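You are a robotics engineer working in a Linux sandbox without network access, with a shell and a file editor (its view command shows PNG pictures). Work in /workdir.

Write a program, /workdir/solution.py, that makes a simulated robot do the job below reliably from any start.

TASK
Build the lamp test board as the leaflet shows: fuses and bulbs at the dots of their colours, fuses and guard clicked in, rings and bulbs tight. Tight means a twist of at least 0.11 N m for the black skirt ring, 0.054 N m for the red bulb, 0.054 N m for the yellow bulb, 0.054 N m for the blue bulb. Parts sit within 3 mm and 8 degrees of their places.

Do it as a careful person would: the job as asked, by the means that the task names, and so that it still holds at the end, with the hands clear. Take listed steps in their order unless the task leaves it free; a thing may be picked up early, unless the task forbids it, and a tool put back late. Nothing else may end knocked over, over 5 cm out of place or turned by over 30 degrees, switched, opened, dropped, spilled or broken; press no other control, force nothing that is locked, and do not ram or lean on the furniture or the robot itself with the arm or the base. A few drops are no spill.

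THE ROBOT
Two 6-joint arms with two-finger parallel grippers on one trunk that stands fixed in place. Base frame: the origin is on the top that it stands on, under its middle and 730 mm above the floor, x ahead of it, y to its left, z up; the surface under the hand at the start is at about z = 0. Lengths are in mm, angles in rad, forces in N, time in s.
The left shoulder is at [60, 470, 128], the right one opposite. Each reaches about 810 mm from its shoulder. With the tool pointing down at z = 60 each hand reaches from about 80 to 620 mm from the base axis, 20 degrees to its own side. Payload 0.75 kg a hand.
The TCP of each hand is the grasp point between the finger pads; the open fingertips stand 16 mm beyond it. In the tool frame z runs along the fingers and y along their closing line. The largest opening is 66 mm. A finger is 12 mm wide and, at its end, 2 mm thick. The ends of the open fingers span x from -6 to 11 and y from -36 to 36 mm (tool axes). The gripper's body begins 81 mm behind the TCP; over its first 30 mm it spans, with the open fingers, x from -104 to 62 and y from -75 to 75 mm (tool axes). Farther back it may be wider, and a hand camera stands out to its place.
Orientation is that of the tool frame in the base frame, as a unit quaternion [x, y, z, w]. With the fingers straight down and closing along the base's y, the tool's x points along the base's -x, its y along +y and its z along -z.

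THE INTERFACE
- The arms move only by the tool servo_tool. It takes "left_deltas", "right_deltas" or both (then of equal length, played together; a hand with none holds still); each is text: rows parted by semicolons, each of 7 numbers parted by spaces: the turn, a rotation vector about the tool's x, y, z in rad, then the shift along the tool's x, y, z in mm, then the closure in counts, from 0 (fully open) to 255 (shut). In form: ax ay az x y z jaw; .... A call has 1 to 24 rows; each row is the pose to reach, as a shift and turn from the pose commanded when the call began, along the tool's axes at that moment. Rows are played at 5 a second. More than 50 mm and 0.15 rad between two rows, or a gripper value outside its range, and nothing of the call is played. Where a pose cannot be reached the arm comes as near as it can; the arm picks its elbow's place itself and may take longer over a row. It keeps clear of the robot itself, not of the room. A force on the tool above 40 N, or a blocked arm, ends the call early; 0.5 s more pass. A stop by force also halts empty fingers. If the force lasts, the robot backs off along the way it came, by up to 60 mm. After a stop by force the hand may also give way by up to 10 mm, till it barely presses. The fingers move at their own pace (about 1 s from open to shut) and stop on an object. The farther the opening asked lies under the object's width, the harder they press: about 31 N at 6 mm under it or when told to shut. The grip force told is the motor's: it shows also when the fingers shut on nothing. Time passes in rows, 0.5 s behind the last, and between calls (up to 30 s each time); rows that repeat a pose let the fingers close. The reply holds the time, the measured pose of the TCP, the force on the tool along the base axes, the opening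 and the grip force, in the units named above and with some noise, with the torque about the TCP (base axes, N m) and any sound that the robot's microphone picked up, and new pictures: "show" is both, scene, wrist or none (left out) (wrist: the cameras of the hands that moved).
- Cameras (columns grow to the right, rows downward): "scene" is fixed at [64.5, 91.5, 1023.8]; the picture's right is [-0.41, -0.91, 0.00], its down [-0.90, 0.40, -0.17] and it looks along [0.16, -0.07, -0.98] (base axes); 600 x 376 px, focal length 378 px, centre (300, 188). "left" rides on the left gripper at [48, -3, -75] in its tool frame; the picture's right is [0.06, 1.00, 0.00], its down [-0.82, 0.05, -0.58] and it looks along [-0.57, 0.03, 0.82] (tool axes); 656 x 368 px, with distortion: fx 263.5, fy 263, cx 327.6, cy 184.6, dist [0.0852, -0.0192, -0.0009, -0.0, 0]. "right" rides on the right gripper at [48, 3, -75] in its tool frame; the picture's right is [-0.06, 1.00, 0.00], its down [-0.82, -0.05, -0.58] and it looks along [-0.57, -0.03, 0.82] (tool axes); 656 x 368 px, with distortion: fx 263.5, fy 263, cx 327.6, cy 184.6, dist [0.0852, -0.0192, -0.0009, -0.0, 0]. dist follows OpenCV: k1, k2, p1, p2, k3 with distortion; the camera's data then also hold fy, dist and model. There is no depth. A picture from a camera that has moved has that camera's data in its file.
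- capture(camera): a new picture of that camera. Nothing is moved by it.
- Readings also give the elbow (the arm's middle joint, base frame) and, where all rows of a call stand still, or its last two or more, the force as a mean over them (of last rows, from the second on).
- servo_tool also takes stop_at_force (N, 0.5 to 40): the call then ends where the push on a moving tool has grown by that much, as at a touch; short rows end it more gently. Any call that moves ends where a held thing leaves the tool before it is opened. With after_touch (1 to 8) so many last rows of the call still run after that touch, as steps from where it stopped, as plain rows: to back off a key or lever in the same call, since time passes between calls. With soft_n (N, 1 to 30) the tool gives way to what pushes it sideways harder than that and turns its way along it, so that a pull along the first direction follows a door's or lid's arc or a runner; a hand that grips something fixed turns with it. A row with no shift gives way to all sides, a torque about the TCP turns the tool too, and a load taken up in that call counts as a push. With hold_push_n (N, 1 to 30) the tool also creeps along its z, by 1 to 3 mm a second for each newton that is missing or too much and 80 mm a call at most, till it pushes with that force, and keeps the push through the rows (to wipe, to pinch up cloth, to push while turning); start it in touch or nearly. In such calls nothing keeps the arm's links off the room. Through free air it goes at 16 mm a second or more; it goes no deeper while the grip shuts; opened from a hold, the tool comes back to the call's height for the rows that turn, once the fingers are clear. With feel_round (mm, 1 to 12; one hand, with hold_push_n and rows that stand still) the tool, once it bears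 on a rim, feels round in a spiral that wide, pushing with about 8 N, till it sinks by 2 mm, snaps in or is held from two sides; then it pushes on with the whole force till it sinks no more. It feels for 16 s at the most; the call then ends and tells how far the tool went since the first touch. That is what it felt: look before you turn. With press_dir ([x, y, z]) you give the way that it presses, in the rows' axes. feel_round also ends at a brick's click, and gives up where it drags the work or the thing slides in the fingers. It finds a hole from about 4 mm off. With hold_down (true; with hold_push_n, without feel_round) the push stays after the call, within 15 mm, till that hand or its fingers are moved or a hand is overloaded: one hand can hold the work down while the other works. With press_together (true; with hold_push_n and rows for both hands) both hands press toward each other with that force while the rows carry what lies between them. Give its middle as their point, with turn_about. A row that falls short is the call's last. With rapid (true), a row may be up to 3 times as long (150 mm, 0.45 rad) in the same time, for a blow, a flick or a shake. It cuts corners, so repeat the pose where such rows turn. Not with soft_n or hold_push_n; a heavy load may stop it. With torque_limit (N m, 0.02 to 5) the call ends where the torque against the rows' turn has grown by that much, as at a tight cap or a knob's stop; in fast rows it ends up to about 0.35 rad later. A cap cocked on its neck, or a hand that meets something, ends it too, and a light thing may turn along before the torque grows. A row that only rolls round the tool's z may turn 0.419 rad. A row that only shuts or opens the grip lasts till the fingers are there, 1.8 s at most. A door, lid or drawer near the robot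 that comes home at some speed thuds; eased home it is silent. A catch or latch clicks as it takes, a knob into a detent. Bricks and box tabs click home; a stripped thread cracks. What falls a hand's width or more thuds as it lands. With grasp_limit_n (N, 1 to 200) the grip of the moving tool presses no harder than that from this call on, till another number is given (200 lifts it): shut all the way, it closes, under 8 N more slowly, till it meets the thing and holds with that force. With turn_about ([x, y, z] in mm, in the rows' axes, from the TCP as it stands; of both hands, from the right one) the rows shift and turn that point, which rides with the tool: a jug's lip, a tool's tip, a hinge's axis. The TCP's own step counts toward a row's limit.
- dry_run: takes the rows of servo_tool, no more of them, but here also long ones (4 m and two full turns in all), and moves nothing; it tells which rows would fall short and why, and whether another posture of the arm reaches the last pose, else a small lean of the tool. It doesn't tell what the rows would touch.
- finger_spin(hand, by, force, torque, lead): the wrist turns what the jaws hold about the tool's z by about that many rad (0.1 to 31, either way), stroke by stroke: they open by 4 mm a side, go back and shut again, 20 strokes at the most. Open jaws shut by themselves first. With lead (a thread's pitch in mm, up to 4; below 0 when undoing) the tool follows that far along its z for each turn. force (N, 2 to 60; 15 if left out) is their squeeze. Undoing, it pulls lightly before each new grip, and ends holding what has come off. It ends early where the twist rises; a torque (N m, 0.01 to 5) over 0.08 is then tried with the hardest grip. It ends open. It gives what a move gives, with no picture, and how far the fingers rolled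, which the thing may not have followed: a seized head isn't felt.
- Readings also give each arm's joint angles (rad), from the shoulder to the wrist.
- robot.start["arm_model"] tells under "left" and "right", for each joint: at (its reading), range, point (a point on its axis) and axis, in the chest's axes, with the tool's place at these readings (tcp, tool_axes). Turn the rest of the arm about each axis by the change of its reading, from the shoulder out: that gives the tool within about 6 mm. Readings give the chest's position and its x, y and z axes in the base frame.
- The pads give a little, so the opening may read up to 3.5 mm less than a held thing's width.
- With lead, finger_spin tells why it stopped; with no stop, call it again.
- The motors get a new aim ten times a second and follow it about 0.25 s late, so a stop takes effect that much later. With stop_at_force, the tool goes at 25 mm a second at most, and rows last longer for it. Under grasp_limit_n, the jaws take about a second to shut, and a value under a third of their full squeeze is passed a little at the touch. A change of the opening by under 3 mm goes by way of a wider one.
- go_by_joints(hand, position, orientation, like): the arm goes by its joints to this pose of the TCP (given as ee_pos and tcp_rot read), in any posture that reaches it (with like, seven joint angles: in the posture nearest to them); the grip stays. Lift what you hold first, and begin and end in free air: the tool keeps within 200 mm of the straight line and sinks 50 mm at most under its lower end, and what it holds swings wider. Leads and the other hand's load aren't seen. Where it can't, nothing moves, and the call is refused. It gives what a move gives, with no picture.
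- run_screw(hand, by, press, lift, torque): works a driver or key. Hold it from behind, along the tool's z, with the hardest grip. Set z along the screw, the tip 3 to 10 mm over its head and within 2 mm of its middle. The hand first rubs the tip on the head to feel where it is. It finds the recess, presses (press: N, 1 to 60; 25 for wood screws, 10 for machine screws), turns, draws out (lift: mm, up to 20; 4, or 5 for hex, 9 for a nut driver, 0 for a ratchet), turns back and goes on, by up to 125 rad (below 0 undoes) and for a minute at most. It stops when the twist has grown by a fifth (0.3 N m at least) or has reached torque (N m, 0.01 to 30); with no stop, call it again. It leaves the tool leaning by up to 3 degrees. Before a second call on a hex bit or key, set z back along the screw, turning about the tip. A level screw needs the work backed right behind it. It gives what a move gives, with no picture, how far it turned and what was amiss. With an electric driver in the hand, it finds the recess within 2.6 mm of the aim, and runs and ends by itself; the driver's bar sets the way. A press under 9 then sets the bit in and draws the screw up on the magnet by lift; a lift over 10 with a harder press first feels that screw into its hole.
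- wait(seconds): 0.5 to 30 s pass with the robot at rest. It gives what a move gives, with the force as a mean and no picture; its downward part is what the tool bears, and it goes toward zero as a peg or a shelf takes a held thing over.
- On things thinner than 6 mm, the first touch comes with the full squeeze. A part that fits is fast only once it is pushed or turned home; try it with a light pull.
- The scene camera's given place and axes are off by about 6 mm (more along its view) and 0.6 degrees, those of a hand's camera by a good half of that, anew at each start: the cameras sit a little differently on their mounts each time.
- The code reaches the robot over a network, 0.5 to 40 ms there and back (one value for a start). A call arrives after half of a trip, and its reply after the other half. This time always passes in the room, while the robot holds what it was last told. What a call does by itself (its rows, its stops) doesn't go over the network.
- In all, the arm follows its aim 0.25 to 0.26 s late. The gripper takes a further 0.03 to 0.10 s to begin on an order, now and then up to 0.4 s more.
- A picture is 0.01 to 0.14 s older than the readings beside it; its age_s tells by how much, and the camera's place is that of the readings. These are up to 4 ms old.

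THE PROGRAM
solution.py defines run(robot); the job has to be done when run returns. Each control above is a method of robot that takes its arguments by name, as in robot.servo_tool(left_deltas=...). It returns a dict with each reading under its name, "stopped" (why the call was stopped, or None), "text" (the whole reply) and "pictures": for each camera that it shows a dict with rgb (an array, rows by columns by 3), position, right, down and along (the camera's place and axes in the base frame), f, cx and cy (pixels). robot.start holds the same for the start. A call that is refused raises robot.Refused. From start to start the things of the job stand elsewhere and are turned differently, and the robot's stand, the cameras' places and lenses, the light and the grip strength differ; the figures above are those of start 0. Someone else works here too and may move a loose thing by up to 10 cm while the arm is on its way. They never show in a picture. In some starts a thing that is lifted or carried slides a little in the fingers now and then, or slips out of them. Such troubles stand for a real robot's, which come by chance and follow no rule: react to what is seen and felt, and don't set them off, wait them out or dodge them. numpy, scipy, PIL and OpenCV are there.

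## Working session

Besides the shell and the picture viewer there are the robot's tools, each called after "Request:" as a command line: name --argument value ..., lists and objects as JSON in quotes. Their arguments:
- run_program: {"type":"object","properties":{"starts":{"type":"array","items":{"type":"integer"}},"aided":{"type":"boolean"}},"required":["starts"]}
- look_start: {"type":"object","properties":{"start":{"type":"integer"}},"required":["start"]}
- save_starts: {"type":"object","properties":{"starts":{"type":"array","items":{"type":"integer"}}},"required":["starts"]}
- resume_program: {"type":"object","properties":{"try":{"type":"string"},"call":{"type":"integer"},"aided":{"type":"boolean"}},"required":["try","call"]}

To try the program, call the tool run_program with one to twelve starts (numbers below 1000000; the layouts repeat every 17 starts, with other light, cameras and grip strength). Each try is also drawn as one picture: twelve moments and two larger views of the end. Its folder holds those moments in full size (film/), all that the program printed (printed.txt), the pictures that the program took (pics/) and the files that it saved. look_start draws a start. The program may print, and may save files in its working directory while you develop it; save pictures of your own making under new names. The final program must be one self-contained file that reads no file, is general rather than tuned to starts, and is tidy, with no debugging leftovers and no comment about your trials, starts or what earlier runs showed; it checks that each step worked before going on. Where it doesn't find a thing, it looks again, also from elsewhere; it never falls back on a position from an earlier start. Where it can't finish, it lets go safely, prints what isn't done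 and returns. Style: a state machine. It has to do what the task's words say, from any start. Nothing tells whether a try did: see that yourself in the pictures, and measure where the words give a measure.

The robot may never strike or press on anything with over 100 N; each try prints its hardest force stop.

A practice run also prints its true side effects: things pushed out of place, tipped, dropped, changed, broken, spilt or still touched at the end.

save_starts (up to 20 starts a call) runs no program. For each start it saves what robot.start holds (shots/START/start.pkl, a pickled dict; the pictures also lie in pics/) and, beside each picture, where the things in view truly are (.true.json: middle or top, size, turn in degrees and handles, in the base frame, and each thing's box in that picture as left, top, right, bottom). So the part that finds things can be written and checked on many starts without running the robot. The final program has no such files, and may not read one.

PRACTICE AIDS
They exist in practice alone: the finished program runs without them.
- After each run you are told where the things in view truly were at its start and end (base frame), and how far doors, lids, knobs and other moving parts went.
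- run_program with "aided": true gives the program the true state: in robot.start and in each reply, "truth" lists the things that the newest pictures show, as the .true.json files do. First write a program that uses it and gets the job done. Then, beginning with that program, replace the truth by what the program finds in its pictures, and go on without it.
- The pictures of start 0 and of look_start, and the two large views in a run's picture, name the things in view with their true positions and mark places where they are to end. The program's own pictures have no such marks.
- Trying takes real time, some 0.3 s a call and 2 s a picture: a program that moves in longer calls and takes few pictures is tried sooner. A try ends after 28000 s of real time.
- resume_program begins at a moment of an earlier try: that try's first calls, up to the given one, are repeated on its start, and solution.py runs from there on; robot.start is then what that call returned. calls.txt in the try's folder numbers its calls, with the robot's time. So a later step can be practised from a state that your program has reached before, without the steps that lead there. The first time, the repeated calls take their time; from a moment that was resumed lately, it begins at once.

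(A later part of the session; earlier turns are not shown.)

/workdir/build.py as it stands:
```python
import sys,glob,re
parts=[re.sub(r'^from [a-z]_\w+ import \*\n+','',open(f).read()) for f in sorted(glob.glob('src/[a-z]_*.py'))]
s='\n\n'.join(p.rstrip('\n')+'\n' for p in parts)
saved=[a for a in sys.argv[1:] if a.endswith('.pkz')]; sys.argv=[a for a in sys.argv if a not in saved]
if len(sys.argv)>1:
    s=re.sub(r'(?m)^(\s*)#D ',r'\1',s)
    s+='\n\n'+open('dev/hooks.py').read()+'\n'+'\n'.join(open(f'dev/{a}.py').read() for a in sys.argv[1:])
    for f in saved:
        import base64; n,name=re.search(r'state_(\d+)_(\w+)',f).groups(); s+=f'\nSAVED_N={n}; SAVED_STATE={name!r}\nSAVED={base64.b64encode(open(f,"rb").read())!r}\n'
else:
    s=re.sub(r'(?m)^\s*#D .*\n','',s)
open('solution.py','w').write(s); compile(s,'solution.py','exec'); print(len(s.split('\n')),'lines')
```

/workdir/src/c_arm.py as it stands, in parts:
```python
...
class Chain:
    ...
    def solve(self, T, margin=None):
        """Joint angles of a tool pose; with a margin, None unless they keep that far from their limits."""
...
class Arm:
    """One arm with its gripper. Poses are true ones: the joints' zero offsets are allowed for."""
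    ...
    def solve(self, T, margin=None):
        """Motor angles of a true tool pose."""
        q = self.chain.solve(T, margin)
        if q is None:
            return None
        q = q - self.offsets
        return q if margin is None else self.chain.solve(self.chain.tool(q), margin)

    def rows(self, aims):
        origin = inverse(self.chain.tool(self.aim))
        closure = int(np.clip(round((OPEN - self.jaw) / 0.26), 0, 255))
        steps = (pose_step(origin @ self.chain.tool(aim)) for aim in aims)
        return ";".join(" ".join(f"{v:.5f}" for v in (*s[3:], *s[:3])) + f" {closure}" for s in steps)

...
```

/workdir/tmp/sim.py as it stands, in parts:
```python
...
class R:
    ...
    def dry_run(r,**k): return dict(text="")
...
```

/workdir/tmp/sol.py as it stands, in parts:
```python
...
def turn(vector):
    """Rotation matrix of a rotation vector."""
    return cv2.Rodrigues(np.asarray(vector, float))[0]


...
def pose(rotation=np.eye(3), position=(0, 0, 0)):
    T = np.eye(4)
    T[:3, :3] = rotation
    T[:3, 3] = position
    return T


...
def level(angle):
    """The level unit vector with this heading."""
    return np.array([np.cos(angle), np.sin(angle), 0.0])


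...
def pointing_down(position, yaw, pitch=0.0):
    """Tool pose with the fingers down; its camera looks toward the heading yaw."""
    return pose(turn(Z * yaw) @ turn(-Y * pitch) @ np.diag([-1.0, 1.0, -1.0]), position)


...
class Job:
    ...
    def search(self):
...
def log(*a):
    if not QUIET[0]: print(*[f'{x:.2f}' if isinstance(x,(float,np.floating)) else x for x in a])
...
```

```bash
cd /workdir && grep -h "dry" runs/*/log.txt | cut -c1-400 | sort | uniq -c | sort -rn | head -3; grep -h "out of reach" runs/*/log.txt | cut -c1-420 | head -4; python3 - <<'E'
import json,glob,numpy as np,pickle
for n in range(17):
    T=[]
    for f in glob.glob(f'shots/{n}/pics/*.true.json'):
        d=json.load(open(f)); T+=d if isinstance(d,list) else d.get('things',[])
    b=[t for t in T if 'base' in t['name']]
    if not b: print(n,'no base'); continue
    b=b[0]; c=np.array(b['centre'][:2]); a=np.radians(b['yaw']); R=np.array([[np.cos(a),-np.sin(a)],[np.sin(a),np.cos(a)]])
    s=''
    for x,y in ((-95,24),(0,24),(95,24),(-50,-42),(50,-42)):
        p=c+R@[x,y]; s+=f' ({p[0]:.0f},{p[1]:.0f}) L{np.hypot(*(p-[60,470])):.0f} R{np.hypot(*(p-[60,-470])):.0f} m{np.hypot(*p):.0f} |'
    print(n,round(b['yaw']),s)
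E
```

```text
      1 [93 p34 190s] dry {'stopped': None, 'text': 'every row is in reach', 'every row is in reach': '', 'truth': [{'name': 'wooden lamp base', 'centre': [157.0, 62.0, 17.0], 'size': [300.0, 130.0, 34.0], 'yaw': -96.0, 'tilt': 0, 'foot_top_z': [0.0, 34.0]}, {'name': 'cream holder foot', 'centre': [-2.0, 247.0, 12.0], 'size': [58.0, 40.0, 24.0], 'yaw': 55.0, 'tilt': 0, 'foot_top_z': [0.0, 24.0]}, {'name':
      1 [90 p30 184s] dry {'stopped': None, 'text': 'every row is in reach', 'every row is in reach': '', 'truth': [{'name': 'wooden lamp base', 'centre': [292.0, 89.0, 17.0], 'size': [300.0, 130.0, 34.0], 'yaw': -93.0, 'tilt': 0, 'foot_top_z': [0.0, 34.0]}, {'name': 'brass lamp shell', 'centre': [161.0, 16.0, 13.0], 'size': [29.0, 35.0, 25.0], 'yaw': 13.0, 'tilt': 0, 'foot_top_z': [0.0, 25.0]}, {'name': 
      1 [88 p32 184s] dry {'stopped': None, 'text': 'every row is in reach', 'every row is in reach': '', 'truth': [{'name': 'wooden lamp base', 'centre': [157.0, 62.0, 17.0], 'size': [300.0, 130.0, 34.0], 'yaw': -96.0, 'tilt': 0, 'foot_top_z': [0.0, 34.0]}, {'name': 'cream holder foot', 'centre': [-2.0, 247.0, 12.0], 'size': [58.0, 40.0, 24.0], 'yaw': 55.0, 'tilt': 0, 'foot_top_z': [0.0, 24.0]}, {'name':
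[71 p27 133s]   > servo_tool left hand out of reach, approached as far as the arm can: row 10 (row 10: the arm would meet the robot's body; short by 7.0 mm and 0.122 rad)
[72 p27 134s]   > servo_tool left hand out of reach, approached as far as the arm can: row 1 (row 1: the arm would meet the robot's body; short by 11.0 mm and 0.017 rad)
[73 p27 135s]   > servo_tool left hand out of reach, approached as far as the arm can: row 1 (row 1: the arm would meet the robot's body; short by 15.0 mm and 0.087 rad)
[74 p27 135s]   > servo_tool left hand out of reach, approached as far as the arm can: row 1 (row 1: the arm would meet the robot's body; short by 15.0 mm and 0.087 rad)
0 -84  (256,54) L460 R559 m262 | (266,-40) L550 R476 m269 | (276,-135) L642 R399 m307 | (195,2) L487 R491 m195 | (205,-97) L585 R400 m227 |
1 -92  (340,205) L386 R731 m397 | (337,110) L454 R643 m355 | (334,15) L531 R557 m334 | (273,162) L374 R667 m317 | (269,62) L458 R572 m276 |
2 -90  (279,15) L505 R532 m279 | (279,-80) L592 R447 m290 | (279,-175) L681 R367 m329 | (213,-30) L523 R466 m215 | (213,-130) L619 R373 m250 |
3 -93  (321,183) L388 R703 m369 | (316,88) L460 R614 m328 | (311,-7) L539 R527 m311 | (253,141) L381 R641 m289 | (247,41) L468 R545 m251 |
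4 -90  (329,165) L407 R690 m368 | (329,70) L482 R603 m336 | (329,-25) L563 R520 m330 | (263,120) L405 R624 m289 | (263,20) L494 R530 m264 |
5 -90  (340,112) L454 R646 m358 | (340,17) L533 R562 m340 | (340,-78) L615 R482 m349 | (274,67) L456 R578 m282 | (274,-33) L547 R487 m276 |
6 95  (192,-13) L501 R476 m193 | (184,82) L407 R566 m201 | (176,177) L315 R657 m249 | (254,38) L474 R544 m257 | (245,137) L381 R635 m281 |
7 -70  (93,324) L149 R795 m338 | (126,235) L244 R708 m267 | (158,146) L339 R624 m215 | (46,260) L211 R730 m264 | (81,166) L305 R636 m184 |
8 -90  (281,-36) L552 R487 m283 | (281,-131) L640 R405 m310 | (281,-226) L730 R329 m361 | (215,-81) L572 R419 m230 | (215,-181) L669 R328 m281 |
9 -90  (329,165) L407 R690 m368 | (329,70) L482 R603 m336 | (329,-25) L563 R520 m330 | (263,120) L405 R624 m289 | (263,20) L494 R530 m264 |
10 -90  (313,80) L465 R605 m323 | (313,-15) L547 R521 m313 | (313,-110) L633 R440 m332 | (247,35) L473 R539 m249 | (247,-65) L567 R446 m255 |
11 -89  (270,94) L430 R602 m286 | (272,-1) L516 R515 m272 | (274,-96) L605 R431 m290 | (205,48) L446 R538 m211 | (207,-52) L542 R443 m213 |
12 51  (165,30) L452 R511 m167 | (224,104) L401 R597 m247 | (284,178) L368 R686 m335 | (244,24) L483 R527 m245 | (307,101) L444 R623 m323 |
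13 -96  (191,154) L342 R638 m245 | (181,59) L428 R543 m190 | (171,-35) L517 R449 m174 | (120,116) L359 R589 m167 | (110,17) L456 R489 m111 |
14 -95  (294,161) L388 R673 m335 | (286,66) L463 R582 m293 | (278,-29) L544 R492 m279 | (225,121) L385 R614 m255 | (216,22) L474 R516 m217 |
15 -89  (274,237) L316 R739 m363 | (276,142) L392 R649 m311 | (278,47) L475 R561 m282 | (209,191) L316 R678 m283 | (211,91) L408 R581 m230 |
16 -87  (326,155) L412 R679 m361 | (331,60) L491 R595 m336 | (336,-35) L575 R515 m338 | (262,107) L416 R611 m283 | (268,7) L508 R520 m268 |
```

```bash
cd /workdir && cat > dev/t8.py <<'E'
def main(robot):
    a=Arm(robot,'left')
    def ask(tag,Ts):
        r=robot.dry_run(left_deltas=a.rows([a.solve(T) for T in Ts])); log(tag,{k:v for k,v in r.items() if k not in('pictures','truth')}['text'], list(r))
    ask('sweep',[pointing_down((90,60,80),y) for y in np.linspace(0,-3.5,15)])
    ask('through',[pointing_down((x,y,80),-1.5) for x,y in ((200,150),(100,100),(40,40),(20,30),(0,200),(0,250))])
    ask('one',[pointing_down((30,40,80),-1.5)])
    ask('far',[pointing_down((300,100,80),0),pointing_down((600,-200,80),0),pointing_down((300,100,80),0)])
    for r in (190,170,150,130,110):
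        ask(f'own {r}',[pointing_down((200,300,150),0)]+[pointing_down((60+r*.22,470-r*.975,40),y) for y in np.linspace(1.2,-3.9,12)])
E
python3 build.py common t8
```

```text
1803 lines
```

Request:
run_program --starts '[7]' --aided true

```text
start 7: the program ran to its end; ended at 0 s after 9 calls; force stops 0; side effects: none; picture: runs/016_start7/film.png
truly, at the start (base frame, mm): wooden lamp base middle [103.0, 227.0, 17.0], turned -70.0 degrees; cream holder foot middle [208.0, -17.0, 12.0], turned 120.0 degrees; brass lamp shell middle [218.0, -240.0, 13.0], turned 133.0 degrees; cream holder foot middle [299.0, 301.0, 12.0], turned -177.0 degrees; brass lamp shell middle [214.0, -126.0, 13.0], turned -40.0 degrees; cream holder foot middle [403.0, 296.0, 12.0], turned 143.0 degrees; brass lamp shell middle [413.0, -318.0, 13.0], turned 158.0 degrees; black skirt ring middle [305.0, -305.0, 14.0], turned -14.0 degrees; red bulb middle [360.0, 87.0, 41.0], turned -71.0 degrees; red fuse middle [278.0, -162.0, 14.0], turned -120.0 degrees; black skirt ring middle [340.0, -232.0, 14.0], turned -102.0 degrees; yellow bulb middle [380.0, 31.0, 41.0], turned -71.0 degrees; yellow fuse middle [340.0, -55.0, 12.0], turned 70.0 degrees; black skirt ring middle [487.0, -281.0, 14.0], turned -2.0 degrees; blue bulb middle [337.0, 208.0, 20.0], turned 12.0 degrees; blue fuse middle [304.0, -119.0, 14.0], turned -120.0 degrees
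truly, at the end (base frame, mm): wooden lamp base middle [103.0, 227.0, 17.0], turned -70.0 degrees; cream holder foot middle [208.0, -17.0, 12.0], turned 120.0 degrees; brass lamp shell middle [218.0, -240.0, 13.0], turned 133.0 degrees; cream holder foot middle [299.0, 301.0, 12.0], turned -177.0 degrees; brass lamp shell middle [214.0, -126.0, 13.0], turned -40.0 degrees; cream holder foot middle [403.0, 296.0, 12.0], turned 143.0 degrees; brass lamp shell middle [413.0, -318.0, 13.0], turned 158.0 degrees; black skirt ring middle [305.0, -305.0, 14.0], turned -14.0 degrees; red bulb middle [360.0, 87.0, 41.0], turned -71.0 degrees; red fuse middle [278.0, -162.0, 14.0], turned -120.0 degrees; black skirt ring middle [340.0, -232.0, 14.0], turned -102.0 degrees; yellow bulb middle [380.0, 31.0, 41.0], turned -71.0 degrees; yellow fuse middle [340.0, -55.0, 12.0], turned 70.0 degrees; black skirt ring middle [487.0, -281.0, 14.0], turned -2.0 degrees; blue bulb middle [337.0, 208.0, 20.0], turned 12.0 degrees; blue fuse middle [304.0, -119.0, 14.0], turned -120.0 degrees
```

```bash
cd /workdir && cut -c1-700 runs/016_start7/log.txt
```

```text
[1 p0 0s] sweep left hand would fall short: row 14, 15 (row 14: joint 6 at its end (1 is at the shoulder); short by 1.0 mm and 1.466 rad; another posture of the arm reaches the last pose) ['stopped', 'text', 'left hand would fall short', 'truth', 'pictures']
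[2 p0 0s] through left hand would fall short: row 3, 4 (row 3: the arm would meet the robot's body; short by 13.0 mm and 0.0 rad; another posture of the arm reaches the last pose) ['stopped', 'text', 'left hand would fall short', 'truth', 'pictures']
[3 p0 0s] one left hand would fall short: row 1 (row 1: the arm would meet the robot's body; short by 33.0 mm and 0.14 rad; no clear posture reaches the last pose from here) ['stopped', 'text', 'left hand would fall short', 'truth', 'pictures']
[4 p0 0s] far every row is in reach ['stopped', 'text', 'every row is in reach', 'truth', 'pictures']
[5 p0 0s] own 190 left hand would fall short: row 12, 13 (row 12: joint 6 at its end (1 is at the shoulder); short by 1.0 mm and 1.117 rad; another posture of the arm reaches the last pose) ['stopped', 'text', 'left hand would fall short', 'truth', 'pictures']
[6 p0 0s] own 170 left hand would fall short: row 12, 13 (row 12: joint 6 at its end (1 is at the shoulder); short by 1.0 mm and 1.117 rad; another posture of the arm reaches the last pose) ['stopped', 'text', 'left hand would fall short', 'truth', 'pictures']
[7 p0 0s] own 150 left hand would fall short: row 2, 3, 4, 5, 6, 7, 8, 9, 10, 11, 12, 13 (row 2: the arm would meet the robot's body; short by 24.0 mm and 0.192 rad; no clear posture reaches the last pose from here; it does with the tool turned by [0.192, -0.175, 0.0] rad about the base axes) ['stopped', 'text', 'left hand would fall short', 'truth', 'pictures']
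[8 p0 0s] own 130 left hand would fall short: row 2, 3, 4, 5, 6, 7, 8, 9, 10, 11, 12, 13 (row 2: the arm would meet the robot's body; short by 42.0 mm and 0.314 rad; no clear posture reaches the last pose from here) ['stopped', 'text', 'left hand would fall short', 'truth', 'pictures']
[9 p0 0s] own 110 left hand would fall short: row 2, 3, 4, 5, 6, 7, 8, 9, 10, 11, 12, 13 (row 2: the arm would meet the robot's body; short by 70.0 mm and 0.506 rad; no clear posture reaches the last pose from here) ['stopped', 'text', 'left hand would fall short', 'truth', 'pictures']
[9 p0 0s] real 17.08 cpu 0.05
```

```bash
cd /workdir && cat > dev/t8.py <<'E'
def main(robot):
    import re
    a=Arm(robot,'left'); rs=np.arange(200,94,-5)
    def ask(h,z,roll,pitch=0):
        Ts=[pointing_down((200,300,150),h+roll/2)]+[pose(turn(level(h+np.pi/2)*pitch)@pointing_down(0*Z,h+roll)[:3,:3],np.r_[60,470,z]+r*level(h)) for r in [260]+list(rs)]
        r=robot.dry_run(left_deltas=a.rows([a.solve(T) for T in Ts])); m=re.search(r'row (\d+)',r['text'])
        return (str(rs[int(m[1])-3]) if int(m[1])>2 else 'x')+('' if 'body' in r['text'] else 'j') if m else '-'
    for h,z,p in ((-1.35,43,0),(-1.35,60,0),(-1.35,93,0),(-1.35,140,0),(-1.35,60,.15),(-1.35,60,-.15),(-0.7,60,0),(-1.35,15,0)):
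        log(h,z,p,[ask(h,z,roll,p) for roll in np.arange(-2.8,2.9,0.7)])
E
python3 build.py common t8
```

```text
1802 lines
```

Request:
run_program --starts '[7]' --aided true

```text
start 7: the program ran to its end; ended at 3 s after 72 calls; force stops 0; side effects: none; picture: runs/017_start7/film.png
truly, at the start (base frame, mm): wooden lamp base middle [103.0, 227.0, 17.0], turned -70.0 degrees; cream holder foot middle [208.0, -17.0, 12.0], turned 120.0 degrees; brass lamp shell middle [218.0, -240.0, 13.0], turned 133.0 degrees; cream holder foot middle [299.0, 301.0, 12.0], turned -177.0 degrees; brass lamp shell middle [214.0, -126.0, 13.0], turned -40.0 degrees; cream holder foot middle [403.0, 296.0, 12.0], turned 143.0 degrees; brass lamp shell middle [413.0, -318.0, 13.0], turned 158.0 degrees; black skirt ring middle [305.0, -305.0, 14.0], turned -14.0 degrees; red bulb middle [360.0, 87.0, 41.0], turned -71.0 degrees; red fuse middle [278.0, -162.0, 14.0], turned -120.0 degrees; black skirt ring middle [340.0, -232.0, 14.0], turned -102.0 degrees; yellow bulb middle [380.0, 31.0, 41.0], turned -71.0 degrees; yellow fuse middle [340.0, -55.0, 12.0], turned 70.0 degrees; black skirt ring middle [487.0, -281.0, 14.0], turned -2.0 degrees; blue bulb middle [337.0, 208.0, 20.0], turned 12.0 degrees; blue fuse middle [304.0, -119.0, 14.0], turned -120.0 degrees
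truly, at the end (base frame, mm): wooden lamp base middle [103.0, 227.0, 17.0], turned -70.0 degrees; cream holder foot middle [208.0, -17.0, 12.0], turned 120.0 degrees; brass lamp shell middle [218.0, -240.0, 13.0], turned 133.0 degrees; cream holder foot middle [299.0, 301.0, 12.0], turned -177.0 degrees; brass lamp shell middle [214.0, -126.0, 13.0], turned -40.0 degrees; cream holder foot middle [403.0, 296.0, 12.0], turned 143.0 degrees; brass lamp shell middle [413.0, -318.0, 13.0], turned 158.0 degrees; black skirt ring middle [305.0, -305.0, 14.0], turned -14.0 degrees; red bulb middle [360.0, 87.0, 41.0], turned -71.0 degrees; red fuse middle [278.0, -162.0, 14.0], turned -120.0 degrees; black skirt ring middle [340.0, -232.0, 14.0], turned -102.0 degrees; yellow bulb middle [380.0, 31.0, 41.0], turned -71.0 degrees; yellow fuse middle [340.0, -55.0, 12.0], turned 70.0 degrees; black skirt ring middle [487.0, -281.0, 14.0], turned -2.0 degrees; blue bulb middle [337.0, 208.0, 20.0], turned 12.0 degrees; blue fuse middle [304.0, -119.0, 14.0], turned -120.0 degrees
```

```bash
cd /workdir && cut -c1-200 runs/017_start7/log.txt | tr -d "',"
```

```text
[9 p0 0s] -1.35 43 0 [xj xj 160 160 125 155 160 160 140]
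[18 p0 0s] -1.35 60 0 [xj xj 150 150 115 145 155 155 135]
[27 p0 0s] -1.35 93 0 [xj xj 140 135 110 130 140 135 120]
[36 p0 0s] -1.35 140 0 [xj xj - - - - - - -]
[45 p0 0s] -1.35 60 0.15 [xj xj 145 145 115 140 145 150 130]
[54 p0 0s] -1.35 60 -0.15 [xj xj 160 155 120 155 165 165 145]
[63 p0 0s] -0.70 60 0 [xj 165 165 150 120 155 165 165 130]
[72 p0 0s] -1.35 15 0 [xj xj 170 160 150 160 175 170 155]
[72 p0 0s] real 29.04 cpu 0.43
```

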